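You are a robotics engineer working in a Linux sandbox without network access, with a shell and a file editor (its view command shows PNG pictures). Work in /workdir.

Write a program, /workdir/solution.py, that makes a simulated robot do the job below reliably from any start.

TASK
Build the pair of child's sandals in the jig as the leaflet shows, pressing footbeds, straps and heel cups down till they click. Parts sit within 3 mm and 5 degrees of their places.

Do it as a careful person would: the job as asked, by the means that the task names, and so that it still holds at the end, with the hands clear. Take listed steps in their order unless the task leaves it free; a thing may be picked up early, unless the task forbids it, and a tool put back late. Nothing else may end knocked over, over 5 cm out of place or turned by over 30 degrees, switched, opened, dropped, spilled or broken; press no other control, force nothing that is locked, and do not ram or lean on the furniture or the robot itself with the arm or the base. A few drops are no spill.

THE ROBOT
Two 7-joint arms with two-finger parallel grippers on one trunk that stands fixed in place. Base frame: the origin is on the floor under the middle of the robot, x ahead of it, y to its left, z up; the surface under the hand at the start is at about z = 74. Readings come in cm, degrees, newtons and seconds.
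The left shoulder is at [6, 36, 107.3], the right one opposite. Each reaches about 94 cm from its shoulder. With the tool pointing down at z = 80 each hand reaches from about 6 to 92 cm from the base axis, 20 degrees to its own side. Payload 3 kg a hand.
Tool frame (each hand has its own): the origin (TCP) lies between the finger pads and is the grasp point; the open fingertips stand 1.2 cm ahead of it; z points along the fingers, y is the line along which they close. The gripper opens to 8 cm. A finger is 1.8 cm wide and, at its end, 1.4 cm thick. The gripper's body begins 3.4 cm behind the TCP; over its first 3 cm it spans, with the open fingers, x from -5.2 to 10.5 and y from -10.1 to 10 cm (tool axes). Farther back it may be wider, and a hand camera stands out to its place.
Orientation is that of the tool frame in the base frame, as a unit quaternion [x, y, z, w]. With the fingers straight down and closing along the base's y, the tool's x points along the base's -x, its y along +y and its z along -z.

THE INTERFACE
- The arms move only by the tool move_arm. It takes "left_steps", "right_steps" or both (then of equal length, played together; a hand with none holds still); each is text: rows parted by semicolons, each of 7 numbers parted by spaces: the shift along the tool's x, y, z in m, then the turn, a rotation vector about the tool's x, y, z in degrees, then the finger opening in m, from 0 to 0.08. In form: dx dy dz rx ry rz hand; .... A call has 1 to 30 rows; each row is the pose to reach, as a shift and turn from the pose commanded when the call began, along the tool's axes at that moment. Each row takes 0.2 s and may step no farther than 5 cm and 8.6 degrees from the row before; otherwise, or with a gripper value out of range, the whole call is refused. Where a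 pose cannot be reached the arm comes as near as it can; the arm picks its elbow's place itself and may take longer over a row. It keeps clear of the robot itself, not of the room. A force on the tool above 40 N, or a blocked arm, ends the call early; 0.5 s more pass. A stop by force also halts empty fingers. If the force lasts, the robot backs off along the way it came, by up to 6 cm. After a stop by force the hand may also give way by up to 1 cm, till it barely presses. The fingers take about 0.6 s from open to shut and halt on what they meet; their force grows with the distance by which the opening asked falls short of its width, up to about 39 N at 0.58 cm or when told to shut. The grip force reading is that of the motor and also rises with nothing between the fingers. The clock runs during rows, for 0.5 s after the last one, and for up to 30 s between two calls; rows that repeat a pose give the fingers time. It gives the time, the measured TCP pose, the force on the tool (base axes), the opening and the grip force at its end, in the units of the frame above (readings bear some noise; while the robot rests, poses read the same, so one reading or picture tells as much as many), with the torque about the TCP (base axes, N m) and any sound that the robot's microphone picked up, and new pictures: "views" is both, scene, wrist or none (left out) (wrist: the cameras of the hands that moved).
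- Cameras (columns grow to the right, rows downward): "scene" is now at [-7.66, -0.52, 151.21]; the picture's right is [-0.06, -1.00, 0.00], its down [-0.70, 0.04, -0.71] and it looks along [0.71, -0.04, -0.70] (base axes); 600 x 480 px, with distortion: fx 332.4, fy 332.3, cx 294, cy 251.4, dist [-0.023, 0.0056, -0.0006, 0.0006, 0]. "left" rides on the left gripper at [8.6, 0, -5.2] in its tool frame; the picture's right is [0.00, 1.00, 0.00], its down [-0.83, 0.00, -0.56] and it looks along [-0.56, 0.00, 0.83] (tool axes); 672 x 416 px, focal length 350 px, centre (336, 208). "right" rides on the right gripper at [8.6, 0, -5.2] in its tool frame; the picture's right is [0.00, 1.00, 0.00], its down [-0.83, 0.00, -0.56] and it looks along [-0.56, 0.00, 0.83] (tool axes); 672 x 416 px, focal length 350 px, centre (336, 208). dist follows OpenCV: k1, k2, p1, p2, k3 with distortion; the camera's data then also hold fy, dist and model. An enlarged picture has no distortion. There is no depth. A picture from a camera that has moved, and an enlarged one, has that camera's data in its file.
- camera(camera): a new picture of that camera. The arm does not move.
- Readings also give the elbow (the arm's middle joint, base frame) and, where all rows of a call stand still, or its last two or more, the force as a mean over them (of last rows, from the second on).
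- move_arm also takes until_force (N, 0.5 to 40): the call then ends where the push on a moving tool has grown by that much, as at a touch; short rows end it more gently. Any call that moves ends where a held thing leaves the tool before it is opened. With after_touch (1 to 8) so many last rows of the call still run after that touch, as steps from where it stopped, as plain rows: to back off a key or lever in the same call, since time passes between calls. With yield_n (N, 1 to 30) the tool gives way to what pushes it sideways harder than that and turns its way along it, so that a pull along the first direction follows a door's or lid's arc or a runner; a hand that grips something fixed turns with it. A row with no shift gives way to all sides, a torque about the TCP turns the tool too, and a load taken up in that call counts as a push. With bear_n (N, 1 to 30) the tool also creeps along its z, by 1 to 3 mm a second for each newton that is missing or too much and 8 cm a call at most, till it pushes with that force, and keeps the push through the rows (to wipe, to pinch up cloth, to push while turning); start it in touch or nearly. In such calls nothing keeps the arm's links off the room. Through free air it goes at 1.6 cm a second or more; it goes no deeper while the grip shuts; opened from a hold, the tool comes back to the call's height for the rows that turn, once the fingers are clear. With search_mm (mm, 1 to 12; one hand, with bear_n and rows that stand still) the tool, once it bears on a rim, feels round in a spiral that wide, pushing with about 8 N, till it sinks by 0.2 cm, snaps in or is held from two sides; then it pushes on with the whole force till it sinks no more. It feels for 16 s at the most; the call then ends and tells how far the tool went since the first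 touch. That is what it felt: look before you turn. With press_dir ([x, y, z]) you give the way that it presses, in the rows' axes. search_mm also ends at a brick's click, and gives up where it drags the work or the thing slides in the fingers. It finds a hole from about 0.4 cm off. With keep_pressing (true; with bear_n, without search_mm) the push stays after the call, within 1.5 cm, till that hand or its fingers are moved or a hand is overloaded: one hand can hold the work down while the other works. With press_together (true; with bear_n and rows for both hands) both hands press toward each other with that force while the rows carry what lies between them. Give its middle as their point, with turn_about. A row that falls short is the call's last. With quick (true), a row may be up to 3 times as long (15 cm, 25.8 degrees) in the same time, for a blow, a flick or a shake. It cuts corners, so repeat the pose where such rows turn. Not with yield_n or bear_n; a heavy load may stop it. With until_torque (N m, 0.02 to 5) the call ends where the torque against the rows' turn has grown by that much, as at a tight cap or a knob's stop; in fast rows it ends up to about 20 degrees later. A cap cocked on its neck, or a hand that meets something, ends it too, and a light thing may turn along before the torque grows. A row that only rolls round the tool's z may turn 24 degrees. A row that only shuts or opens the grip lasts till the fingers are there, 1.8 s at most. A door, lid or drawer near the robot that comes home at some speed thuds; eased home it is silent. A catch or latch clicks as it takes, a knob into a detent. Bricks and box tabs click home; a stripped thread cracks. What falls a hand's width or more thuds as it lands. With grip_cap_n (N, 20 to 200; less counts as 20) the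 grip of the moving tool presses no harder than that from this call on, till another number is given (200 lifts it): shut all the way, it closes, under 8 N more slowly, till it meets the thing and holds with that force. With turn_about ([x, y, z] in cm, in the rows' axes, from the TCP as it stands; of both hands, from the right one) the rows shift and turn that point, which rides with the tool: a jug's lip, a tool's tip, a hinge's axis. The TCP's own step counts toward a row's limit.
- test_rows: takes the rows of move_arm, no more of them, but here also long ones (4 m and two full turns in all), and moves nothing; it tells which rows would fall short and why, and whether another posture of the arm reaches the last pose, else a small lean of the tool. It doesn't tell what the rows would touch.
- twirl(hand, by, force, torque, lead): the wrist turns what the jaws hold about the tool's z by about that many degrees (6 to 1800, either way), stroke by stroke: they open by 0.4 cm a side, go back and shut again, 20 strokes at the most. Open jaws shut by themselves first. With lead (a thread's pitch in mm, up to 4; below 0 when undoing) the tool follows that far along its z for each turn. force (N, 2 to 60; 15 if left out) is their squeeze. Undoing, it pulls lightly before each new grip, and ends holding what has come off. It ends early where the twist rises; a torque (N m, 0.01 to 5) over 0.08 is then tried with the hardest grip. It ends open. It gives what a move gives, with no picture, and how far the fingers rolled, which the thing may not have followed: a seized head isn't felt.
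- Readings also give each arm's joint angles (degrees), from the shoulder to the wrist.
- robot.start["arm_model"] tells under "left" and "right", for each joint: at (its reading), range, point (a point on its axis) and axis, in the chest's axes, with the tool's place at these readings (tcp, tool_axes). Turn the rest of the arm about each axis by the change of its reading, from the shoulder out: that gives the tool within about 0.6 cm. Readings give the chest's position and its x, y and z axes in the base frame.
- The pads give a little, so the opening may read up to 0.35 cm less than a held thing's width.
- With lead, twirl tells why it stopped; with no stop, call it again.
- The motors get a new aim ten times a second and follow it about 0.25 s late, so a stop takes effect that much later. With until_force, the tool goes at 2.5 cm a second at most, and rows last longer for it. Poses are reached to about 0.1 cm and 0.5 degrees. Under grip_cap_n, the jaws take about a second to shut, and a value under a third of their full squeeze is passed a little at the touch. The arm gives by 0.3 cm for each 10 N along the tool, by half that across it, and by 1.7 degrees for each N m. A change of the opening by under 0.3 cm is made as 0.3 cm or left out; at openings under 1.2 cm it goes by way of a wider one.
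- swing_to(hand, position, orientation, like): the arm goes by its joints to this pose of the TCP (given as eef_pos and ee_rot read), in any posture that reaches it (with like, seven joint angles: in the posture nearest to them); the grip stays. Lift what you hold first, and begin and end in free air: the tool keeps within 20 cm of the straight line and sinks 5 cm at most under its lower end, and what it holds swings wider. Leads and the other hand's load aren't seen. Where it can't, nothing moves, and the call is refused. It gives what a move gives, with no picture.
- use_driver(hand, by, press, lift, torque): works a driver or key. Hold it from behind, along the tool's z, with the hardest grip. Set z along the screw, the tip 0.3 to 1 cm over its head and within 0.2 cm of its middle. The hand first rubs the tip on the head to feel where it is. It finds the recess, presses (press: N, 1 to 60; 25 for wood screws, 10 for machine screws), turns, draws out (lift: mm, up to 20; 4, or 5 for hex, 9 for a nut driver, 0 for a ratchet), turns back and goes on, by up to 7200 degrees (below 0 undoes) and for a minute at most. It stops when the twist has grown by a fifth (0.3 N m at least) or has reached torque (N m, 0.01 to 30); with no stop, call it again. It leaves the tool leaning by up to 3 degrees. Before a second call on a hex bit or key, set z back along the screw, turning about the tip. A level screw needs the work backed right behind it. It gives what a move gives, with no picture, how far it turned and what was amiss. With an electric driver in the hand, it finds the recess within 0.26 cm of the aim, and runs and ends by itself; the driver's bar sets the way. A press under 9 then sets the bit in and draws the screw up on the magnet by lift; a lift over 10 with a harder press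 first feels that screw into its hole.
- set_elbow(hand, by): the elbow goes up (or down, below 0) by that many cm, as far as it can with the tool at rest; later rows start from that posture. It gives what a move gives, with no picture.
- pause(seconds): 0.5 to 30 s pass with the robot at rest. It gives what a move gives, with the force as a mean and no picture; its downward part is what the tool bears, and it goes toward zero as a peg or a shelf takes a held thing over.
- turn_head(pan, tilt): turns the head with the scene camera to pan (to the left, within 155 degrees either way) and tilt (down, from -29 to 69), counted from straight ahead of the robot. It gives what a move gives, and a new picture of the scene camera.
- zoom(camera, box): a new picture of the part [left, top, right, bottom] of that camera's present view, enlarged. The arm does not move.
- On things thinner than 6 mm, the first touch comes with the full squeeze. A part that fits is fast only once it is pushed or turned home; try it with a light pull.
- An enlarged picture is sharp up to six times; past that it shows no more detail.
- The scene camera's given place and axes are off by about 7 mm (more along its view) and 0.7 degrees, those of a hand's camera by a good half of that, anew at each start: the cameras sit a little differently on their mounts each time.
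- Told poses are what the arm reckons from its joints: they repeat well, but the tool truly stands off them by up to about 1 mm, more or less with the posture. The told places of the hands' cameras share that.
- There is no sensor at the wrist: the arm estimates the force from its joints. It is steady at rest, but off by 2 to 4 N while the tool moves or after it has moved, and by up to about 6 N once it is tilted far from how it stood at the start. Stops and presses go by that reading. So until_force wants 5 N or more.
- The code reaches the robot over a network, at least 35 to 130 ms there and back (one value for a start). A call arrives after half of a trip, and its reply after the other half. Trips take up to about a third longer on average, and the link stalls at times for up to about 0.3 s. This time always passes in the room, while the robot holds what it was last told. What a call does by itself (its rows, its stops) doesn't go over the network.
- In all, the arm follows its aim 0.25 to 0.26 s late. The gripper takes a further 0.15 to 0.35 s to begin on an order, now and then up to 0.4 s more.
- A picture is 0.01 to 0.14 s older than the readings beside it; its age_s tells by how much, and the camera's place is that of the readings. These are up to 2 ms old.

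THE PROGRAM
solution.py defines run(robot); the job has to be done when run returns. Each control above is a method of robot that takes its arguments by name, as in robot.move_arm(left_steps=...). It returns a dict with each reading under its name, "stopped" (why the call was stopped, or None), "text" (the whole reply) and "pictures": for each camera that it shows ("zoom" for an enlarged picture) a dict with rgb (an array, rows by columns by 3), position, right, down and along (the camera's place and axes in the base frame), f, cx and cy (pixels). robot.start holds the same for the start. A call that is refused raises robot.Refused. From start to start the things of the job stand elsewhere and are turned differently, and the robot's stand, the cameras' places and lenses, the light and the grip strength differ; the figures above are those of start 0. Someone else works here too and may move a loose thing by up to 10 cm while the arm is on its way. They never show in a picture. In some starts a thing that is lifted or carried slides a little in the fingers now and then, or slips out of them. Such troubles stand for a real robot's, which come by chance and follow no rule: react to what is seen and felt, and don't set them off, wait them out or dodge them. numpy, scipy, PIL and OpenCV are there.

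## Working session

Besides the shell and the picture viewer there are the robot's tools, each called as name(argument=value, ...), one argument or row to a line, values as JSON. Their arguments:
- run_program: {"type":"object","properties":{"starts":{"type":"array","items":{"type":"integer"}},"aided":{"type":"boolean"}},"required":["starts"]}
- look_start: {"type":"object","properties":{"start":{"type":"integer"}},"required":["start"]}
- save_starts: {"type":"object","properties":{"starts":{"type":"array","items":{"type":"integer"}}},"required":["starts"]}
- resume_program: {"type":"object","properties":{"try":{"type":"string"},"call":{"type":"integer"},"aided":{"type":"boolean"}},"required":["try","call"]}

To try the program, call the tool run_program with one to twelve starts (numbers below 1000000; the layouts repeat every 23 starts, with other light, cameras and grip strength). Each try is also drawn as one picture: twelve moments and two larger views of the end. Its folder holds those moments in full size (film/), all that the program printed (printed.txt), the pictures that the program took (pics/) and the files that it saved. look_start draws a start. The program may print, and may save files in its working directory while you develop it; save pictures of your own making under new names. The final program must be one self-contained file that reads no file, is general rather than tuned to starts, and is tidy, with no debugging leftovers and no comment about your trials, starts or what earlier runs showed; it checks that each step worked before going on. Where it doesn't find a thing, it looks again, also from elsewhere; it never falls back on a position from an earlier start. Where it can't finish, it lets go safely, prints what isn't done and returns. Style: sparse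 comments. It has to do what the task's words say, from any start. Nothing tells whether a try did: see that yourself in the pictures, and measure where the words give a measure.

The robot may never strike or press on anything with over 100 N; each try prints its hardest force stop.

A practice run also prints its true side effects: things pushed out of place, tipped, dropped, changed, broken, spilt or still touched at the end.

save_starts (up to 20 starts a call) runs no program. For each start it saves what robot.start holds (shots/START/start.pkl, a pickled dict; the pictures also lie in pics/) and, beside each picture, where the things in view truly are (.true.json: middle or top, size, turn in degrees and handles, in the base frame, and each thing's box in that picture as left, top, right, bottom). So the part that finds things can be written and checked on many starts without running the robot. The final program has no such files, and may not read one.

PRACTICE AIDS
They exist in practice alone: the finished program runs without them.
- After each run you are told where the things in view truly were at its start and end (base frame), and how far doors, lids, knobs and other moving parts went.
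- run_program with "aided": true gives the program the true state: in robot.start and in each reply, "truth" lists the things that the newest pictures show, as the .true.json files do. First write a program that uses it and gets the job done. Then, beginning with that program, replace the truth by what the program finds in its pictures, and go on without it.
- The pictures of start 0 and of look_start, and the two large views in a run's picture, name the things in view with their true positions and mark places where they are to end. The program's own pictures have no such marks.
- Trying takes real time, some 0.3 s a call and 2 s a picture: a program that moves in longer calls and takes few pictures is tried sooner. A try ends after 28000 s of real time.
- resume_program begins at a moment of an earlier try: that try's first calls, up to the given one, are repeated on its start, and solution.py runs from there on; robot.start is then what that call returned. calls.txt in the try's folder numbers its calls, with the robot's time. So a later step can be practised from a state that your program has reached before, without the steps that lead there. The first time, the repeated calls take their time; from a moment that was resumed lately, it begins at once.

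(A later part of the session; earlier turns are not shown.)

```bash
cd /workdir && sed -n 620,1200p solution.py
```

```text
        parts = [shot.measure(shape, poses, max(reach, 0.25) if len(shots) > 1 else reach,
                              max(stage, 0.3 * (len(shots) > 1))) for shot in shots]
        rows = np.vstack(parts)
        slopes, (offset, found, hit, length) = rows[:, :7], rows[:, 7:].T
        if len(rows) < 25 or found.sum() < 15:
            return Fit(pose, 0.0, 0.0, prior, squeeze[0])
        change = np.zeros(7)
        for _ in range(8):
            miss = slopes @ change - offset
            noise = max(1, 1.5 * np.median(abs(miss[found > 0])))
            weight = found / (noise ** 2 + miss ** 2) * min(1, 120 / found.sum())
            information = slopes.T @ (slopes * weight[:, None]) + prior
            change -= np.linalg.solve(information, slopes.T @ (weight * miss) + prior @ (state + change))
        state = state + change
    good = found * (abs(miss) < hit * len(shots))
    return Fit(pivot @ twist(state[:6]) @ inv(pivot) @ pose, good.mean(), good @ length, information,
               squeeze[0] + state[6])


def refit(shots, shape, pose, first, shifts, spread, pivot, squeeze):
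    """The first fit, unless one that begins at these shifts in the pivot's axes is clearly better."""
    best, mark = first, 1.15 * first.support
    for shift in shifts:
        if best.quality > 0.87:
            break
        found = fit(shots, shape, pivot @ shift @ inv(pivot) @ pose, spread, 0.45, pivot @ shift, squeeze)
        distance, angle = apart(pivot, found.pose @ inv(pose) @ pivot)
        merit = found.support * (1 - 0.08 * distance - 0.003 * angle)
        if distance < 2.5 and merit > mark and found.quality > first.quality + 0.15:
            best, mark = found, merit
    return best


def crossing(shots, blobs):
    """The point nearest to the lines of sight to the middles of the blobs."""
    rays = [shot.ray(np.mean(np.nonzero(blob), axis=1)[::-1]) for shot, blob in zip(shots, blobs)]
    across = [np.eye(3) - np.outer(ray, ray) / (ray @ ray) for ray in rays]
    return np.linalg.lstsq(sum(across), sum(a @ shot.camera[:3, 3] for a, shot in zip(across, shots)), rcond=None)[0]


# ---------------------------------------------------------------- free space

class Relief:
    """Height map of the table with the things on it."""
    CELL, CORNER, SIZE = 0.2, np.array([30.0, -75.0]), (750, 500)

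    def __init__(self, floor, things):
        heights = np.full(self.SIZE, floor, np.float32)
        for piece in sorted((piece for thing in things for piece in thing.solid), key=lambda p: p[:, 2].max()):
            fill(heights, self.cells(piece), float(piece[:, 2].max()))
        self.maps = {0: heights}

    def cells(self, points):
        return (points[:, :2] - self.CORNER) / self.CELL

    def gaps(self, points, margin):
        """How far the points stay above the things, grown sideways by the margin."""
        if margin not in self.maps:
            sign = 1 if margin > 0 else -1
            self.maps[margin] = sign * grown(sign * self.maps[0], abs(margin) / self.CELL)
        return points[:, 2] - lookup(self.maps[margin], self.cells(points))

    def gap(self, points, margin):
        return self.gaps(points, margin).min()


def clash(*pair):
    """Whether two things would take up the same room."""
    return all((Relief(0, [a]).gaps(b.points, -0.3) < -0.5).mean() > 0.03 for a, b in (pair, pair[::-1]))


# ---------------------------------------------------------------- moving

class Arm:
    def __init__(self, robot, side):
        self.robot, self.side, self.name = robot, side, FEET[side]
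        self.shoulder = np.array(robot.start["chest position"]) + robot.start["arm_model"][self.name]["point"][0]
        self.rest, self.mount = np.array([60, 39 * side, TABLE + 22]), np.eye(4)
        self.cast = colour_cast(robot.start["pictures"][self.name]["rgb"])
        self.read(robot.start)
        self.aim, self.moves, self.opening = self.pose, 1, min(self.width, 8.0)
        self.clicks, self.held, self.shunned = 0, None, []

    def call(self, control, **arguments):
        reply = getattr(self.robot, control)(**arguments)
        self.clicks += any(sound in str(reply.get("heard")) for sound in ("snap", "click"))
        if self.name + "_eef_pos" in reply:
            self.read(reply)
        return reply

    def read(self, reply):
        self.pose = frame(*reply[self.name + "_eef_pos"])
        self.pose[:3, :3] = Rotation.from_quat(reply[self.name + "_ee_rot"]).as_matrix()
        self.force = np.array(reply[self.name + "_force"])
        self.width = reply[self.name + "_width"]
        self.joints = reply[self.name + "_joint angles"]

    def roll(self, tool):
        """The spin that the wrist needs, counted from the plane of the arm."""
        out = tool[:2, 3] - self.shoulder[:2]
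        bearing = np.degrees(np.arctan2(out[1], out[0]))
        return wrap(self.side * (lean_and_spin(tool)[1] - bearing), -45), bearing

    def stretch(self, tool):
        """The least distance from the shoulder to the wrist."""
        out = tool[:3, 3] - 20.7 * tool[:3, 2] - self.shoulder
        along = out @ tool[:3, 2]
        return np.hypot(along, np.sqrt(out @ out - along ** 2) - 8.8)

    def strain(self, tool):
        stretch = self.stretch(tool)
        if stretch > 71.2:
            return np.inf
        roll = self.roll(tool)[0]
        if not -207 < roll < 115:
            return np.inf
        return (max(0, stretch - 68) ** 2 + (max(0, -185 - roll, roll - 90) / 8) ** 2 + abs(roll + 60) / 200
                + max(0, 34 - stretch) ** 2)

    def within_reach(self, tool):
        while self.stretch(tool) > 69.5:
            back = self.shoulder - tool[:3, 3]
            tool = frame(*back / norm(back)) @ tool
        return tool

    def line(self, start, goal, step=3.0):
        """Eased poses from start to goal, spinning the way that the wrist allows."""
        ends = []
        for tool in start, goal:
            roll, bearing = self.roll(tool)
            ends.append(np.r_[tool[:3, 3], lean_and_spin(tool)[0], self.side * roll + bearing])
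        change = ends[1] - ends[0]
        count = int(max(norm(change[:3]) / step, (norm(change[3:6]) + abs(change[6])) / 5.4)) + 1
        shares = np.arange(1, count + 1) / count
        return [twist(at[:6]) @ frame(yaw=at[6]) @ DOWN
                for at in ends[0] + np.outer(shares ** 2 * (3 - 2 * shares), change)]

    def play(self, poses, **options):
        """Runs through the poses; returns why it stopped short, if it did."""
        while poses:
            rows = []
            for pose in poses[:30]:
                row = untwist(inv(self.aim) @ pose)
                if norm(row[3:]) > 165:
                    break
                rows.append([*row[:3] / 100, *row[3:], self.opening / 100])
            text = "; ".join(" ".join("%.5f" % value for value in row) for row in rows)
            reply = self.call("move_arm", **{self.name + "_steps": text}, **options)
            if reply["stopped"]:
                self.aim, self.moves = self.pose, 0
                return reply["stopped"]
            self.aim, poses = poses[len(rows) - 1], poses[len(rows):]
        return None

    def settle(self):
        """In free air, lets the readings mend what is known of the commanded pose."""
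        self.moves += 1
        miss = untwist(inv(self.aim) @ self.pose)
        self.aim = self.aim @ twist(miss * max(0.15, 1 / self.moves))

    def move(self, *goals, opening=None, step=3.0):
        self.opening = self.opening if opening is None else min(opening, 8.0)
        poses = [self.aim]
        for goal in goals:
            poses += self.line(poses[-1], goal, step)
        stopped = self.play(poses[1:] + poses[-1:])
        if stopped:
            raise Trouble(stopped.split(";")[0])
        distance, angle = apart(self.pose, goals[-1])
        if distance > (0.6 if self.moves else 1.0) or angle > 2.5:
            self.aim, self.moves = self.pose, 0
            raise Trouble("the %s hand fell short" % self.name)
        self.settle()

    def withdraw(self):
        self.move(raised(self.pose, 1.5), raised(self.pose, 8), step=1.5)

    def feel(self, goal, force, step=0.25):
        """Goes toward the goal till it is there or meets that force; tells whether it met it."""
        return bool(self.play(self.line(self.aim, goal, step) + [goal], until_force=force))

    def bear(self, poses, force, **options):
        """Runs through the poses while it presses straight down."""
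        self.play(poses, bear_n=force, press_dir=(-self.aim[2, :3]).tolist(), **options)
        self.aim, self.moves = self.pose, 0

    def push_home(self, goal, forces):
        """Presses down, harder each time, till something clicks."""
        clicks = self.clicks
        for force in forces:
            if self.clicks == clicks:
                self.feel(raised(goal, -2.6), force, 0.12)

    def raise_elbow(self):
        """Undoes the drift of the shoulder's joints, which would swing the elbow out."""
        with suppress(self.robot.Refused):
            if abs(self.joints[2]) > 25:
                self.call("set_elbow", hand=self.name, by=20)
        with suppress(self.robot.Refused):
            if abs(self.joints[2]) > 40 and not self.held and self.pose[2, 3] > TABLE + 16:
                like = self.joints + self.joints[2] * np.array([1, 0, -1, 0, 0, 0, 0])
                self.call("swing_to", hand=self.name, position=self.aim[:3, 3].tolist(), like=like.tolist(),
                          orientation=Rotation.from_matrix(self.aim[:3, :3]).as_quat().tolist())
                self.aim, self.moves = self.pose, 0

    def grip(self, opening, force=20):
        self.opening = min(opening, 8.0)
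        for _ in range(3):
            if not self.play([self.aim] * 3, grip_cap_n=force):
                break

    def holding(self):
        return self.held is not None and abs(self.width) >= 0.3 * self.held.width

    def steady(self):
        """Waits till the foam between the fingers has stopped giving."""
        for _ in range(6):
            width = self.width
            self.play([self.aim] * 2)
            if abs(self.width - width) < 0.04:
                break

    def look(self, points=None):
        """A picture, enlarged round the points if there are any."""
        if points is not None:
            seen = apply(inv(self.pose @ CAMERA @ self.mount), points)
            uv = np.clip([336, 208] + 350 * seen[:, :2] / np.maximum(seen[:, 2:], 1), 0, [672, 416])
            low, high = np.maximum(uv.min(0) - 14, 0), np.minimum(uv.max(0) + 14, [672, 416])
            if (high - low).min() > 40 and ((high - low) / [672, 416]).max() < 0.9:
                reply = self.call("zoom", camera=self.name, box=[int(edge) for edge in (*low, *high)])
                return Shot(reply["pictures"]["zoom"], self)
        return Shot(self.call("camera", camera=self.name)["pictures"][self.name], self)


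def padded(points, by):
    """The points, shifted by that much to all four sides."""
    return (points[:, None] + block((-by, by), (-by, by), (0,))).reshape(-1, 3)


# ---------------------------------------------------------------- the job

Plan = namedtuple("Plan", "cost arm grip width opening source goal")
NO_PLAN = Plan(np.inf, *[None] * 6)
# The hand, its place and its yaw for each look over the table.
LOOKOUTS = ((1, 60, 25, 0), (-1, 60, -32, 0), (-1, 58, -4, 0), (1, 52, 36, 0), (-1, 52, -42, 0),
            (1, 68, 28, -35), (-1, 68, -32, 35), (1, 48, 5, 0))
SLIDES = [twist([x, 0, z, 0, turn, 0]) for turn in (0, 8, -8) for x, z in ((0, 0), (0, 0.6), (0.6, 0), (-0.6, 0))]
TUMBLES = [frame(yaw=yaw) @ twist([0, 0, 0, roll, 0, 0]) @ pitch(angle)
           for yaw, roll, angle in product(range(0, 360, 20), (0, 45, 90), range(0, 360, 30))]


class Job:
    def __init__(self, robot):
        self.arms = [Arm(robot, side) for side in FEET]
        self.troubles = (Trouble, robot.Refused)
        self.floor, self.room = TABLE, (-62, 56)
        self.jig = self.leaflet = self.field = None
        self.loose, self.placed = [], {}
        self.done, self.doubtful = set(), []
        self.waiting, self.swapped, self.shoved = {}, Counter(), []

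    # ---- getting about

    def relief(self, *without, extra=()):
        things = [self.jig, self.leaflet, *self.loose, *self.placed.values(), *extra]
        return Relief(self.floor, [thing for thing in things if thing and thing not in without])

    def side_room(self, points):
        return min(self.room[1] - points[..., 1].max(), points[..., 1].min() - self.room[0])

    def use(self, arm):
        for other in self.arms:
            if other is not arm:
                self.park(other)
        arm.raise_elbow()

    def park(self, arm):
        if norm(arm.pose[:3, 3] - arm.rest) > 2:
            flipped = arm.roll(arm.pose)[0] < -110
            self.travel(arm, tool_pose(arm.rest, spin=-160 * arm.side * flipped))

    def travel(self, arm, goal, opening=None):
        """Up, across and down, by a detour toward the robot where the direct way would go high."""
        relief = self.relief()
        points = np.vstack([finger_points(max(arm.width, opening or 0), 0), BODY])
        if arm.held:
            points = np.vstack([points, arm.held.points[::5]])
        start, routes = arm.aim, []
        for back, inward in (0, 0), (8, 0), (16, 0), (0, 1), (8, 1), (16, 1):
            stops = [start, goal]
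            if back or inward:
                for end in start, goal:
                    x, y = end[:2, 3]
                    stops.insert(-1, frame(-np.clip(x - 52, 0, back), inward * (np.clip(y, -42, 38) - y)) @ end)
            way = [start] + [pose for a, b in zip(stops, stops[1:]) for pose in arm.line(a, b, 2)]
            swept = np.array([apply(pose, points) for pose in way])
            gaps = np.array([relief.gap(at, 1.5) for at in swept])
            cost = 0.4 * back + inward + 20 * max(0, -self.side_room(swept))
            if gaps.min() < 1.2:
                cruise = max(pose[2, 3] + 1.8 - gap for pose, gap in zip(way, gaps))
                cost += max(0, cruise - min(start[2, 3], goal[2, 3]))
                stops = [start] + [raised(stop, max(0, cruise - stop[2, 3])) for stop in stops] + [goal]
            routes.append((cost, stops[1:]))
            if cost < 3:
                break
        arm.move(*min(routes, key=lambda route: route[0])[1], opening=opening, step=1.8 if arm.held else 3.2)

    def viewpoint(self, arm, target, distance, yaw, tilt, spin):
        """A tool pose whose camera looks at the target, as nearly as there is room and reach."""
        tool = tool_pose((0, 0, 0), yaw, tilt, spin)
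        tool = arm.within_reach(frame(*target - apply(tool @ CAMERA, np.array([0, -0.08, 1]) * distance)) @ tool)
        ys, relief = apply(tool, HAND)[:, 1], self.relief()
        tool = frame(y=min(0, self.room[1] - 2 - ys.max()) + max(0, self.room[0] + 2 - ys.min())) @ tool
        while relief.gap(apply(tool, HAND), 1.5) < 2:
            tool = frame(-0.5, 0, 1) @ tool
< truncated lines 316-319 >
...arm, self.viewpoint(arm, *view), 8)

    # ---- finding things

    def overview(self, side, x, y, yaw):
        arm = self.arms[side < 0]
        self.use(arm)
        self.travel(arm, arm.within_reach(tool_pose((x, y, self.floor + 26), yaw, 3)), 8)
        return arm.look()

    def find_jig(self):
        for lookout in (-1, 56, -5, 0), (1, 56, 10, 0), *LOOKOUTS:
            shot = self.overview(*lookout)
            for blob, _ in shot.blobs(JIG, self.floor + BOARD):
                turns = [frame(yaw=yaw) for yaw in range(-40, 41, 4)]
                _, pose = shot.match(JIG, blob, self.floor + BOARD / 2, turns)[0]
                found = fit([shot], JIG, pose, (1, 1, 0.5, 0.5, 0.5, 5), 1.0)
                if found.quality > 0.6:
                    self.jig = Thing(JIG, upright(found.pose, self.floor + BOARD))
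                    self.room = (min(self.room[0], found.pose[1, 3] - 61), max(self.room[1], found.pose[1, 3] + 60))
                    return self.find_leaflet([shot])
        raise Trouble("the jig was not found")

    def find_leaflet(self, shots):
        """Finds the foot of the white card; unless that is seen, all the room behind the jig is kept clear."""
        plane = self.jig.pose @ frame(z=-BOARD)
        xs, ys = np.arange(7, 32, 0.25), np.arange(-48, 48, 0.25)
        foot = np.zeros((10, 184), np.float32)
        foot[5:, 8:-8] = 1
        masks = [np.float32(shot.mask("white") * 2.0 - 1) * (shot.blind == 0) for shot in shots]
        best = (200, plane @ frame(11.5))
        for yaw in range(-25, 26):
            grid = apply(plane @ frame(yaw=yaw), block(xs, ys, (0,)))
            votes = sum(lookup(mask, shot.project(grid)) for mask, shot in zip(masks, shots))
            votes = np.float32(np.sign(votes)).reshape(len(xs), len(ys))
            score = cv2.matchTemplate(votes, foot, cv2.TM_CCORR)
            score -= cv2.matchTemplate(np.float32(votes > 0), 1 - foot, cv2.TM_CCORR)
            _, top, _, (col, row) = cv2.minMaxLoc(score)
            if top > best[0]:
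                best = (top, plane @ frame(yaw=yaw) @ frame(xs[row] + 1.1, ys[col] + 22.9))
        self.leaflet = Thing(LEAFLET, best[1])

    def calibrate(self, arm):
        """Finds how the camera sits on its mount, from views of the jig all round; returns the table's height."""
        self.use(arm)
        views = []
        for tilt, spin, distance, aside in ((10, 0, 29, 13), (10, 0, 29, -11), (0, 0, 20, 0), (12, 90, 24, 0),
                                            (12, 180, 21, 4), (28, 180, 26, -5)):
            try:
                self.view_from(arm, self.jig.pose[:3, 3] + [0, aside * arm.side, 0], distance,
                               heading(self.jig.pose), tilt, -arm.side * spin)
            except self.troubles:
                continue
            shot = arm.look(self.jig.points)
            found = fit([shot], JIG, self.jig.pose, (2, 2, 2, 2, 2, 3), 1.2)
            found = fit([shot], JIG, found.pose, (2, 2, 2, 2, 2, 3), 0.3)
            if found.quality > 0.55:
                doubt = inv(found.information)[:6, :6] + np.diag([0.03] * 3 + [0.04] * 3) ** 2
                views.append((shot.told, shot.view @ found.pose, np.linalg.cholesky(inv(doubt)).T))
        if len(views) < 3:
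            raise Trouble("the %s camera did not see the jig well" % arm.name)

        def misses(x):
            seen = [weight @ untwist(inv(frame(*x[6:])) @ told @ twist(x[:6]) @ jig) for told, jig, weight in views]
            return np.r_[np.concatenate(seen), x[:6] / 0.4, (x[8] - self.floor - BOARD) / 0.15]

        start = np.r_[np.zeros(6), self.jig.pose[:3, 3], heading(self.jig.pose)]
        x = least_squares(misses, start, loss="soft_l1", f_scale=2).x
        arm.mount, self.jig.pose = twist(x[:6]), frame(*x[6:])
        return x[8] - BOARD

    def open_sides(self, index):
        return [side for side in FEET if (index, side) not in self.placed]

    def wanted(self, index):
        return list(dict.fromkeys(STEPS[index].shapes[side] for side in self.open_sides(index)))

    def lying(self, index):
        return [thing for thing in self.loose if thing.shape in KINDS[index]]

    def missing(self, index):
        shapes = Counter(STEPS[index].shapes[side] for side in self.open_sides(index))
        return list(shapes - Counter(thing.shape for thing in self.loose))

    def fallen(self, thing):
        return slant(thing.pose) > 0.5 or abs(thing.pose[2, 3] - self.floor) > 0.05

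    def over_jig(self, thing):
        return (abs(apply(inv(self.jig.pose), thing.points)[:, :2]) < (9.6, 10)).all(1).any()

    def apart_from(self, shot, shape, things):
        """The picture without the leaflet and without those of the things that look like the shape."""
        shot = shot.without([self.leaflet, *[thing for thing in things if thing.shape.colour == shape.colour]])
        shot.backdrop = shot.cover(self.jig.solid)
        return shot

    def observe(self, shot):
        """Brings the list of loose parts up to date; returns those that this picture shows."""
        seen = []
        for index in range(len(STEPS)):
            shapes, old, keep = self.wanted(index), self.lying(index), []
            if not shapes:
                continue
            view = self.apart_from(shot, shapes[0], self.placed.values())
            fresh = [thing for thing in view.detect(shapes, self.floor) if not self.over_jig(thing)]
            for thing in filter(self.fallen, old):
                if fit([view], thing.shape, thing.pose, [0.15] * 3 + [1.5] * 3, 0.3).quality > 0.45:
                    fresh = [thing] + [other for other in fresh if norm(other.middle - thing.middle) > 2.5]
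            for thing in sorted(fresh, key=lambda t: -t.quality) + old:
                twin = next((other for other in keep if norm(thing.middle - other.middle) < 2), None)
                if twin is None:
                    others = [other for other in [*self.loose, *self.placed.values()] if other not in old]
                    share = 1 if thing in fresh else view.without(others).shows(thing)
                    if (share is None or share > 0.4) and not any(clash(thing, other) for other in keep):
                        keep.append(thing)
                elif twin.shape is not thing.shape and twin.quality < min(0.8, thing.quality):
                    keep[keep.index(twin)] = thing
            keep = keep[:len(self.open_sides(index)) + 1]
            self.loose = [thing for thing in self.loose if thing not in old] + keep
            seen += [thing for thing in keep if thing in fresh]
        return seen

    def examine(self, index, spot, *guesses):
        """Looks from three sides for a part that lies anyhow near the spot."""
        shapes, shots, blobs = self.wanted(index) or KINDS[index], [], []
        shape, known = shapes[0], [*self.placed.values(), *self.loose]
        arm = min(self.arms, key=lambda hand: norm(spot - hand.shoulder))
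        self.use(arm)
        bearing = 0.6 * arm.roll(frame(*spot) @ DOWN)[1]
        for yaw, tilt, spin in (0, 22, 180), (45 * arm.side, 8, 0), (-45 * arm.side, 8, 0):
            try:
                self.view_from(arm, spot, 15 + 1.3 * shape.radius, bearing + yaw, tilt, spin)
            except self.troubles:
                continue
            region = spot + block(*[(-shape.radius - 2.5, shape.radius + 2.5)] * 2, (-2, 2))
            shot = self.apart_from(arm.look(region), shape, known)
            blob = shot.mask(shape.colour) & shot.cover([region])
            patches = [patch for patch, at in shot.blobs(shape, spot[2]) if norm(at - spot) < shape.radius + 4]
            if patches:
                shots.append(shot)
                blobs.append(patches[0] | blob & grown(patches[0], shot.scale(spot)))
                middle = np.mean(np.nonzero(blobs[-1]), axis=1)[::-1]
                spot = crossing(shots, blobs) if len(shots) > 1 else shot.ground(middle, spot[2])
                spot[2] = np.clip(spot[2], self.floor + 0.5, self.floor + 7)
        turns = [frame(yaw=yaw) for yaw in range(0, 360, 6)] if shape.flat else TUMBLES
        starts = [self.home(index, side) for side in FEET if norm(self.home(index, side)[:3, 3] - spot) < 4]
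        for shot, blob in zip(shots, blobs):
            for z in (spot[2], self.floor + 1.5) if shape.flat else spot[2:]:
                starts += [pose for _, pose in shot.match(shape, blob, z, turns)[:2 if shape.flat else 8]]
        soles = Relief(self.floor, [thing for thing in (self.jig, *self.placed.values()) if thing.shape.flat])
        found, sunk = [], 0.3 + min(TAB, STEPS[index].depth)
        for pose, kind in product([*guesses, *starts], shapes) if len(shots) > 1 else ():
            for spread, reach in ((1, 1, 1, 15, 15, 15), 0.9), ((0.5, 0.5, 0.5, 8, 8, 8), 0.45):
                result = fit(shots, kind, pose, spread, reach, pose @ frame(*kind.middle))
                pose = result.pose
            thing = Thing(kind, pose, result.quality)
            if thing.points[:, 2].min() > self.floor - 0.5 and soles.gap(thing.points, -0.5) > -sunk:
                found.append((result.support * result.quality, thing))
        _, thing = max(found, key=lambda pair: pair[0], default=(0, None))
        if thing and thing.quality > 0.4:
            if slant(thing.pose) < (1.2 if shape.flat else 6) and abs(thing.pose[2, 3] - self.floor) < 0.3:
                thing.pose = upright(thing.pose, self.floor)
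            self.loose.append(thing)

    def examine_again(self, things):
        for thing in things:
            self.loose.remove(thing)
            self.examine([thing.shape in shapes for shapes in KINDS].index(True), thing.middle, thing.pose)

    def survey(self, index):
        """Looks over the table, from more and more places, till the parts of this step are found."""
        self.examine_again([thing for thing in self.loose if thing.quality == 0])
        tried = []
        for lookout in LOOKOUTS:
            if not self.missing(index):
                break
            shot, known = self.overview(*lookout), self.lying(index)
            self.observe(shot)
            self.examine_again([thing for thing in self.lying(index)
                                if all(norm(thing.middle - other.middle) > 1.5 for other in known)])
            for shape in self.missing(index)[:1]:
                rest = self.apart_from(shot, shape, [*self.placed.values(), *self.loose])
                for _, spot in rest.blobs(shape, self.floor + 1.5):
                    if abs(spot[1] - self.jig.pose[1, 3]) < 54 and all(norm(spot - other) > 3 for other in tried):
                        tried.append(spot)
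                        self.examine(index, spot)
                        break

    # ---- planning

    def seat(self, index, side):
        step = STEPS[index]
        if step.base is None:
            return self.jig.pose @ frame(0, side * SPACING)
        return self.placed[step.base, side].pose @ step.seat

    def home(self, index, side):
        """The seat as it is with the sandal in the very middle of its place."""
        step = STEPS[index]
        return self.seat(index, side) if step.base is None else self.home(step.base, side) @ step.seat

    def stance(self, arm, relief, poses, grip, width, opening, source=None):
        """The least cost of holding a part at one of these poses, and that pose."""
        best, poses = (np.inf, None), np.reshape(poses, (-1, 4, 4))
        tools = poses @ grip
        least = lean_cost(-tools[:, 2, 2]) + (0 if source is None else turn_cost(source, poses))
        for i in np.argsort(least):
            if least[i] >= best[0]:
                break
            cost = least[i] + arm.strain(tools[i])
            if cost < best[0]:
                tips, body = apply(tools[i], finger_points(opening, width)), apply(tools[i], BODY)
                room = self.side_room(body)
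                if room > 0 and relief.gap(tips, 0.2) > 0.1 and relief.gap(body, 0.6) > 0.4:
                    cost += 3 * (relief.gap(tips, 0.6) < 0.1) + 3 * (relief.gap(body, 1.6) < 0.9) + max(0, 4 - room)
                    cost += sum(4 for bad in arm.shunned if np.dot(apart(tools[i], bad), (1, 0.2)) < 1.9)
                    best = min(best, (cost, poses[i]), key=lambda pair: pair[0])
        return best

    def easiest(self, arm, poses):
        """That one of the poses to which the hand can best bring what it holds, if there is any."""
        held = arm.held
        return self.stance(arm, self.relief(), poses, inv(held.pose), held.width, held.width + 0.6, held.source)[1]

    def plan(self, thing, goals, relief, firmly=False, ways=GRIPS):
        """The cheapest hand and grip that take the part to one of the goals."""
        best = NO_PLAN
        sources, goals = (np.array([pose @ turn for pose in poses for turn in thing.shape.turns])
                          for poses in ([thing.pose], goals))
        costs, holds, widths, firm = ways[thing.shape]
        costs = np.where(firm | (not firmly), costs, np.inf)
        least = costs + sum(lean_cost(-holds[:, :3, 2] @ poses[:, 2, :3].T).min(1) for poses in (sources, goals))
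        for i in np.argsort(least):
            for arm, play in product(self.arms, (1.4, 0.6)):
                cost = costs[i] + 3 * (play < 1)
                if least[i] + 3 * (play < 1) < best.cost:
                    first, start = self.stance(arm, relief, sources, holds[i], widths[i], widths[i] + play)
                    if cost + first < best.cost:
                        second, end = self.stance(arm, relief, goals, holds[i], widths[i], widths[i] + 0.6, start)
                        if cost + first + second < best.cost:
                            best = Plan(cost + first + second, arm, holds[i], widths[i], widths[i] + play, start, end)
            if least[i] >= best.cost:
                break
        return best

    def stopovers(self, shape, relief, margin=2.4):
        """Free places among the parts' first places, best those that both hands reach."""
        spots = []
        for x, y in product(np.arange(54, 82, 2.0), np.arange(-40, 41, 2.0)):
            pose = frame(x, y, self.floor, heading(self.jig.pose))
            if cv2.pointPolygonTest(self.field, (x, y), True) > shape.radius / 2 - 2:
                if relief.gap(apply(pose, level(shape.points[::3, :2], 0)), margin) > -0.1:
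                    spots.append((max(arm.stretch(raised(pose, 2) @ DOWN) for arm in self.arms), x, y, pose))
        chosen = []
        for _, _, _, pose in sorted(spots, key=lambda spot: spot[:3]):
            if len(chosen) < 8 and all(apart(pose, other)[0] > 4.5 for other in chosen):
                chosen.append(pose)
        return chosen

    def route(self, index, side, thing, relief):
        """The cheapest way to the seat: its cost, its first leg and whether that leg is the only one."""
        goal = self.seat(index, side)
        direct = self.plan(thing, [goal], relief, True)
```

```bash
cd /workdir && sed -n 1200,1520p solution.py
```

```text
        direct = self.plan(thing, [goal], relief, True)
        best = (direct.cost, direct, True)
        for spot in self.stopovers(thing.shape, relief) if direct.cost > 16 else ():
            first = self.plan(thing, [spot], relief)
            if first.cost + 10 < best[0]:
                cost = first.cost + 10 + self.plan(Thing(thing.shape, spot), [goal], relief, True).cost
                if cost < best[0]:
                    best = (cost, first, False)
        return best

    def righting(self, thing):
        """A move to a free place that leaves the part as near to upright as a hand can turn it."""
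        relief = self.relief(thing)
        spots = self.stopovers(thing.shape, relief)
        for left in 0, 5, 10, 20, 35, 70, 90, 110:
            if spots and (left == 0 or left < slant(thing.pose) - 20):
                poses = [spot @ frame(yaw=yaw) @ pitch(angle)
                         for spot, yaw, angle in product(spots[::2], range(0, 360, 90), {left, -left})]
                plan = self.plan(thing, self.grounded(thing.shape, poses), relief)
                if plan.arm:
                    return plan
        if not spots or thing.shape not in PINCHES:
            return NO_PLAN
        # Pinched by its wall, it can at least be laid square in free room.
        square = frame(yaw=90 - heading(thing.pose @ frame(yaw=90))) @ frame(*-thing.middle) @ thing.pose
        poses = [spot @ frame(yaw=yaw) @ square for spot, yaw in product(spots, (0, 180))]
        return self.plan(thing, self.grounded(thing.shape, poses), self.relief(), ways=PINCHES)

    def grounded(self, shape, poses):
        return [raised(pose, self.floor + 0.3 - apply(pose, shape.points)[:, 2].min()) for pose in poses]

    def pairs(self, index):
        """Which part may go to which foot. Of two that look alike, the left foot tries the left strap or near cup."""
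        sides, things = self.open_sides(index), self.lying(index)
        if STEPS[index].depth == TAB and len(sides) == len(things) == 2:
            if index in self.waiting:
                place, side = self.waiting[index]
                return list(zip((side, -side), sorted(things, key=lambda thing: norm(thing.middle - place))))
            order = (0, -1, 0) if things[0].shape in STRAPS else (1, 0, 0)
            return list(zip(FEET, sorted(things, key=lambda thing: thing.middle @ order)))
        return [(side, thing) for side in sides for thing in things if thing.shape is STEPS[index].shapes[side]]

    def choose(self, index):
        """The foot and the part to do next: one that has fallen, else so that its mate is not hemmed in."""
        for thing in self.loose:
            if thing.shape not in KINDS[index] and self.over_jig(thing):
                return None, thing, self.righting(thing), False
        pairs, ways = self.pairs(index), []
        if not pairs:
            raise Trouble("%s was not found" % title(*self.undone()[0]))

        def mates(side, thing):
            return [other for foot, other in pairs if foot != side and other is not thing]

        for side, thing in [pair for pair in pairs if self.fallen(pair[1])] or pairs:
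            cost, plan, direct = self.route(index, side, thing, self.relief(thing))
            if cost < min([way[0] for way in ways], default=np.inf):
                seated = [Thing(thing.shape, self.seat(index, side))]
                cost += min([100] + [self.route(index, -side, mate, self.relief(mate, extra=seated))[0]
                                     for mate in mates(side, thing) if not self.fallen(mate)])
            ways.append((cost, side, thing, plan, direct))
        _, side, thing, plan, direct = min(ways, key=lambda way: way[0])
        for mate in mates(side, thing):
            self.waiting[index] = (mate.middle, -side)
        return (side, thing, plan, direct) if plan.arm else (side, thing, self.righting(thing), False)

    # ---- handling

    def pick(self, thing, plan):
        arm, shape, fallen = plan.arm, thing.shape, self.fallen(thing)

        def grasp_at(pose):
            pose = min((pose @ turn for turn in shape.turns), key=lambda turned: apart(turned, plan.source)[1])
            if shape is PAD:
                pose = frame(*pose[:3, 3] - plan.source[:3, 3]) @ plan.source
            return pose @ plan.grip

        self.use(arm)
        self.travel(arm, raised(grasp_at(thing.pose), 10), 8)
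        seen = [t for t in self.observe(arm.look()) if t.shape is shape and norm(t.middle - thing.middle) < 1.5]
        if not seen and thing not in self.loose:
            raise Trouble("the %s is not where it was" % shape.name)
        thing, hover = (seen or [thing])[0], max(3, np.ptp(thing.points[:, 2]))
        grasp = grasp_at(thing.pose)
        if self.relief(thing).gap(apply(grasp, np.vstack([finger_points(plan.opening, plan.width), BODY])), 0) < 0:
            raise Trouble("the %s is hemmed in" % shape.name)
        thing.quality = 0
        arm.move(raised(grasp, hover), opening=plan.opening)
        shot = self.apart_from(arm.look(padded(thing.points, 1.2)), shape, self.placed.values())
        spread = (0.15, 0.15, 0.15, 1, 1, 1) if fallen else (0.3, 0.3, 0.05, 0.15, 0.15, 2)
        found = fit([shot], shape, thing.pose, spread, 0.5)
        if found.quality < (0.4 if fallen else 0.68):
            raise Trouble("the %s does not lie as it seemed to" % shape.name)
        thing.pose = found.pose if fallen else upright(found.pose, self.floor)
        grasp = grasp_at(thing.pose)
        arm.move(raised(grasp, hover - 0.6))
        if arm.feel(grasp, 7, 0.4) and arm.pose[2, 3] > grasp[2, 3] + 0.35:
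            raise Trouble("the fingers met something beside the %s" % shape.name)
        arm.grip(0)
        width = 0 if plan.width == WALL_ROOM else plan.width
        if width and not 0.3 < arm.width / width < 1.35:
            arm.grip(plan.opening)
            raise Trouble("the fingers did not get the %s" % shape.name)
        self.loose.remove(thing)
        source = grasp @ inv(plan.grip)
        arm.held = Load(shape, inv(arm.pose) @ source, width, source)
        arm.held.pose[1, 3] = inv(plan.grip)[1, 3]
        self.measure_grip(arm, arm.look(thing.points))
        arm.move(raised(grasp, 2.5), step=1.0)

    def measure_grip(self, arm, shot):
        """Sees how far the squeeze has shifted the part between the fingers."""
        held, shape = arm.held, arm.held.shape
        pose, pivot = arm.pose @ held.pose, frame(*arm.pose[:3, 3], heading(arm.pose))
        squeeze, leeway = (held.squeeze(arm), 0.02), (0.3 if shape.flat else 0.1 if shape is HEEL_CUP else 0.02)
        found = fit([shot], shape, pose, (leeway, 0.1, 0.02, 0.05, 0.2, 1.5), 0.4, pivot, squeeze)
        shifts = [frame(x) for x in (0, 0.6, -0.6)]
        found = refit([shot], shape, pose, found, shifts, (0.4, 0.1, 0.03, 0.2, 2, 2), pivot, squeeze)
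        if found.quality > 0.45:
            held.pose, held.bias = inv(arm.pose) @ found.pose, found.squeeze - squeeze[0]

    def check_grip(self, arm, shots, wide=True):
        """Sees how the part sits in the fingers; returns how well that fits the pictures."""
        held = arm.held
        if not arm.holding():
            raise Trouble("the %s has slipped out" % held.shape.name)
        pose, squeeze = arm.pose @ held.pose, held.squeeze(arm)
        spread = (0.02, 0.05, 0.02, 0.1, 0.3, 0.7) if len(shots) == 1 else (0.3, 0.1, 0.3, 0.5, 4, 1)
        found = first = fit(shots, held.shape, pose, spread, 0.12, arm.pose, (squeeze, 0.015))
        if held.shape.flat and len(shots) == 1:
            spread = (0.2, 0.05, 0.05, 0.2, 1, 1)
            found = refit(shots, held.shape, pose, first, [np.eye(4)], spread, arm.pose, (squeeze, 0.015))
        if wide:
            spread = (0.4, 0.05, 0.4, 0.5, 8, 1)
            found = refit(shots, held.shape, pose, first, SLIDES, spread, arm.pose, (squeeze, 0.003))
            if found.quality < 0.55:
                raise Trouble("the %s is not in the fingers as it should be" % held.shape.name)
        if wide or found.quality > 0.7:
            held.pose = inv(arm.pose) @ found.pose
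        return found.quality

    def sidelong(self, helper, arm, held):
        """A pose from which the helper sees the held part past the hand that holds it."""
        hand, ways = apply(arm.pose, HAND), []
        foot = arm.held.points[held.shape.points[:, 2] < 1.6]
        for tilt, turn in (25, 55), (36, 55), (46, 55), (25, 35), (30, 95):
            yaw = heading(self.jig.pose) + turn * arm.side
            for distance in range(30, 60, 2):
                tool = self.viewpoint(helper, held.pose[:3, 3], distance, yaw, tilt, 0)
                if cdist(apply(tool, HAND), hand).min() > 10.5:
                    break
            share = hidden(foot, (inv(arm.pose) @ tool @ CAMERA)[:3, 3])
            ways.append((share + 0.02 * len(ways) + (helper.strain(tool) > 20), tool))
            if ways[-1][0] < 0.25:
                break
        return min(ways, key=lambda way: way[0])[1]

    def side_view(self, arm, key):
        """A picture of the held part from the other hand, set right by the part that lies under it."""
        helper, held = self.arms[arm.side > 0], Thing(arm.held.shape, arm.pose @ arm.held.pose)
        base, tool = self.placed.get(key, self.jig), self.sidelong(helper, arm, held)
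        helper.raise_elbow()
        if norm(helper.pose[:3, 3] - helper.rest) < 2:
            helper.move(tool_pose(helper.pose[:3, 3] + [0, 4 * arm.side, 0], lean_and_spin(tool)[1], 20), opening=8)
        self.travel(helper, tool, 8)
        under = [] if base is self.jig else [padded(self.seat(*key)[None, :3, 3], 5)]
        shot = helper.look(np.vstack([held.points, *under]))
        parts = [apply(arm.pose, piece) for piece in fingers(arm.width)]
        parts.sort(key=lambda piece: piece[:, 1].mean() * arm.side)
        shot.blind |= shot.cover(parts[:2] + [apply(arm.pose, piece) for piece in PALM], 0.2 * shot.scale(held.middle))
        clear = shot.without([held, *self.above(key)])
        clear.blind |= clear.cover(parts[2:], 5)
        found = fit([clear], base.shape, base.pose, (0.2, 0.2, 0.2, 0.05, 0.05, 0.1), 0.5)
        if found.quality > 0.5:
            shot.view = shot.view @ found.pose @ inv(base.pose)
        return shot.without([thing for thing in self.placed.values() if thing.shape.colour == held.shape.colour])

    def above(self, key):
        """The placed parts that may hide the one with this key."""
        return [thing for (index, _), thing in self.placed.items() if key[0] is None or index > key[0]]

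    def check_base(self, index, side, shot):
        """Sees where the part lies that takes this step's part."""
        key = (STEPS[index].base, side)
        base = self.placed.get(key, self.jig)
        bare = shot.without(self.above(key))
        found = fit([bare], base.shape, base.pose, (0.15, 0.15, 0.02, 0.05, 0.05, 0.5), 0.3)
        if found.quality < 0.3 and len(bare.edges(base.shape, base.pose, 5)[0]) > 40:
            raise Trouble("the %s is not where it was" % base.shape.name)
        if found.quality > 0.55:
            base.pose = upright(found.pose, base.pose[2, 3])
        share = shot.shows(self.placed[BED - 1, side]) if index == BED else None
        if share is not None and share < 0.3:
            raise Trouble("%s has left its seat" % title(BED - 1, side))

    def release(self, arm, thing):
        """Lets go of the thing, with the fingers as wide as there is room, and lifts the hand."""
        width, relief = max(arm.held.width, arm.width), self.relief(thing)
        plays = [play for play in (1.0, 1.6)
                 if relief.gap(apply(arm.pose, finger_points(width + play, width + 1)), 0.2) > -0.2]
        arm.grip(width + max(plays, default=0.6))
        arm.held = None
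        arm.withdraw()

    def set_down(self, arm, spot):
        """Lowers the part till it meets the table."""
        held = arm.held
        self.travel(arm, raised(spot @ inv(held.pose), 3.5))
        sure = self.check_grip(arm, [arm.look(apply(arm.pose, held.points))], False) > 0.7
        tool, thing = spot @ inv(held.pose), Thing(held.shape, spot)
        if sure:
            arm.move(raised(tool, 1.3))
        arm.feel(raised(tool, -0.9), 5, 0.15)
        thing.quality = float(not self.fallen(thing))
        self.loose.append(thing)
        self.release(arm, thing)

    def hover(self, arm, index, side, turn, doubt=False):
        """Carries the part to just above its seat and takes the measure of both."""
        step, held = STEPS[index], arm.held
        # A footbed would hide its outsole, so it waits beside it for the first look.
        covers = held.shape in KINDS[BED]

        def inspect(base, doubt):
            arm.steady()
            shot = arm.look(np.vstack([apply(arm.pose, held.points), padded(self.seat(index, side)[None, :3, 3], 3.5)]))
            doubt |= self.check_grip(arm, [shot], False) < 0.7
            if base:
                self.check_base(index, side, shot.without([Thing(held.shape, arm.pose @ held.pose)]))
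            if doubt:
                self.check_grip(arm, [shot, self.side_view(arm, (step.base, side))])

        aside = frame(*self.jig.pose[:3, 1] * 6.5 * arm.side * covers)
        self.travel(arm, aside @ raised(self.seat(index, side) @ turn @ inv(held.pose), step.depth + 2 + 1.5 * covers))
        # A strap shows little but its edge to the hand that holds it.
        doubt |= held.shape in STRAPS
        inspect(True, doubt)
        low = raised(self.seat(index, side) @ turn @ inv(held.pose), step.depth + 0.8)
        arm.move(raised(low, max(0, arm.aim[2, 3] - low[2, 3])), low, step=1.8)
        inspect(not held.shape.flat, doubt)
        self.park(self.arms[arm.side > 0])

    def insert(self, arm, index, side, turn):
        """Puts the part into its seat; returns the foot that got it."""
        step, held = STEPS[index], arm.held

        def pinched():
            return step.depth == TAB and arm.width < 0.85 * held.width

        def stuck():
            return arm.clicks == clicks and arm.pose[2, 3] - tool[2, 3] > 0.55 * step.depth

        self.hover(arm, index, side, turn)
        if pinched() and len(self.open_sides(index)) == 2 and not self.swapped[index]:
            # Its tabs are too close together for these slots, so its mate gets this foot.
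            self.swapped[index], side = True, -side
            if index in self.waiting:
                self.waiting[index] = (self.waiting[index][0], -side)
            if self.easiest(arm, [self.seat(index, side) @ turn]) is None:
                raise Trouble("the %s has to change hands" % held.shape.name)
            self.hover(arm, index, side, turn)
        tool = self.seat(index, side) @ turn @ inv(held.pose)


        over = raised(tool, step.depth + 0.5)
        arm.play(arm.line(arm.aim, over) + [over])
        tool = frame(*(tool[:2, 3] - arm.pose[:2, 3]) * 0.6) @ tool
        arm.play([raised(tool, step.depth + 0.18)] * 2)
        clicks = arm.clicks
        arm.feel(raised(tool, -0.6), 8, 0.12)
        if step.base is not None and not pinched():
            if stuck():
                arm.feel(raised(tool, -0.8), 13, 0.12)
            if stuck():
                arm.bear([arm.aim] * 2, 12, search_mm=4)
                tool = frame(*arm.pose[:2, 3] - tool[:2, 3]) @ tool
            if not arm.holding():
                raise Trouble("the %s has slipped out" % held.shape.name)
            if stuck():
                raise Trouble("the %s would not go in" % held.shape.name)
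            if step.presses and arm.clicks == clicks:
                arm.grip(0, 200)
                arm.push_home(tool, (18, 27))
            if arm.clicks > clicks:
                self.done.add((index, side))
                # Pressing drags the sandal against the jig's pins.
                middle = self.home(index, side) @ turn @ inv(held.pose)
                arm.play([frame(*np.clip(middle[:2, 3] - arm.pose[:2, 3], -0.2, 0.2)) @ arm.aim] * 2)
        self.placed[index, side] = Thing(held.shape, self.seat(index, side))
        self.release(arm, self.placed[index, side])
        return side

    def fingertips(self, spot, opening, relief, favourite=None):
        """The best hand and tool pose for the fingertips to bear on the spot, if there are any."""
        ways = []
        for arm, tilt, spin in product(self.arms, range(0, 51, 5), (0, 180)):
            grip = pitch(-tilt) @ tool_pose((0.7 * (tilt > 0), 0, 1.2), spin=spin)
            cost = self.stance(arm, relief, [spot], grip, opening, opening)[0] + (tilt / 8) ** 2
            ways.append((cost + 8 * (arm is not favourite) + apart(arm.pose, spot @ grip)[1] / 90, arm, spot @ grip))
        cost, arm, tool = min(ways, key=lambda way: way[0])
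        return (arm, tool) if cost < np.inf else (None, None)

    def poise(self, arm, tool, opening):
        if not arm:
            raise Trouble("the fingertips have no room")
        self.use(arm)
        arm.grip(opening)
        self.travel(arm, raised(tool, 2))
        arm.move(raised(tool, 1))

    def press(self, arm, index, side):
        """Pushes the part home with the fingertips."""
        thing = self.placed[index, side]
        for x, opening in STEPS[index].presses:
            arm, tool = self.fingertips(thing.pose @ frame(x, 0, thing.shape.height), opening, self.relief(thing), arm)
            self.poise(arm, tool, opening)
            clicks = arm.clicks
            arm.feel(raised(tool, -0.8), 8, 0.12)
            if arm.clicks == clicks and abs(arm.pose[2, 3] - tool[2, 3]) < 0.6:
                arm.push_home(tool, (20, 27, 32))
            if arm.clicks > clicks:
```

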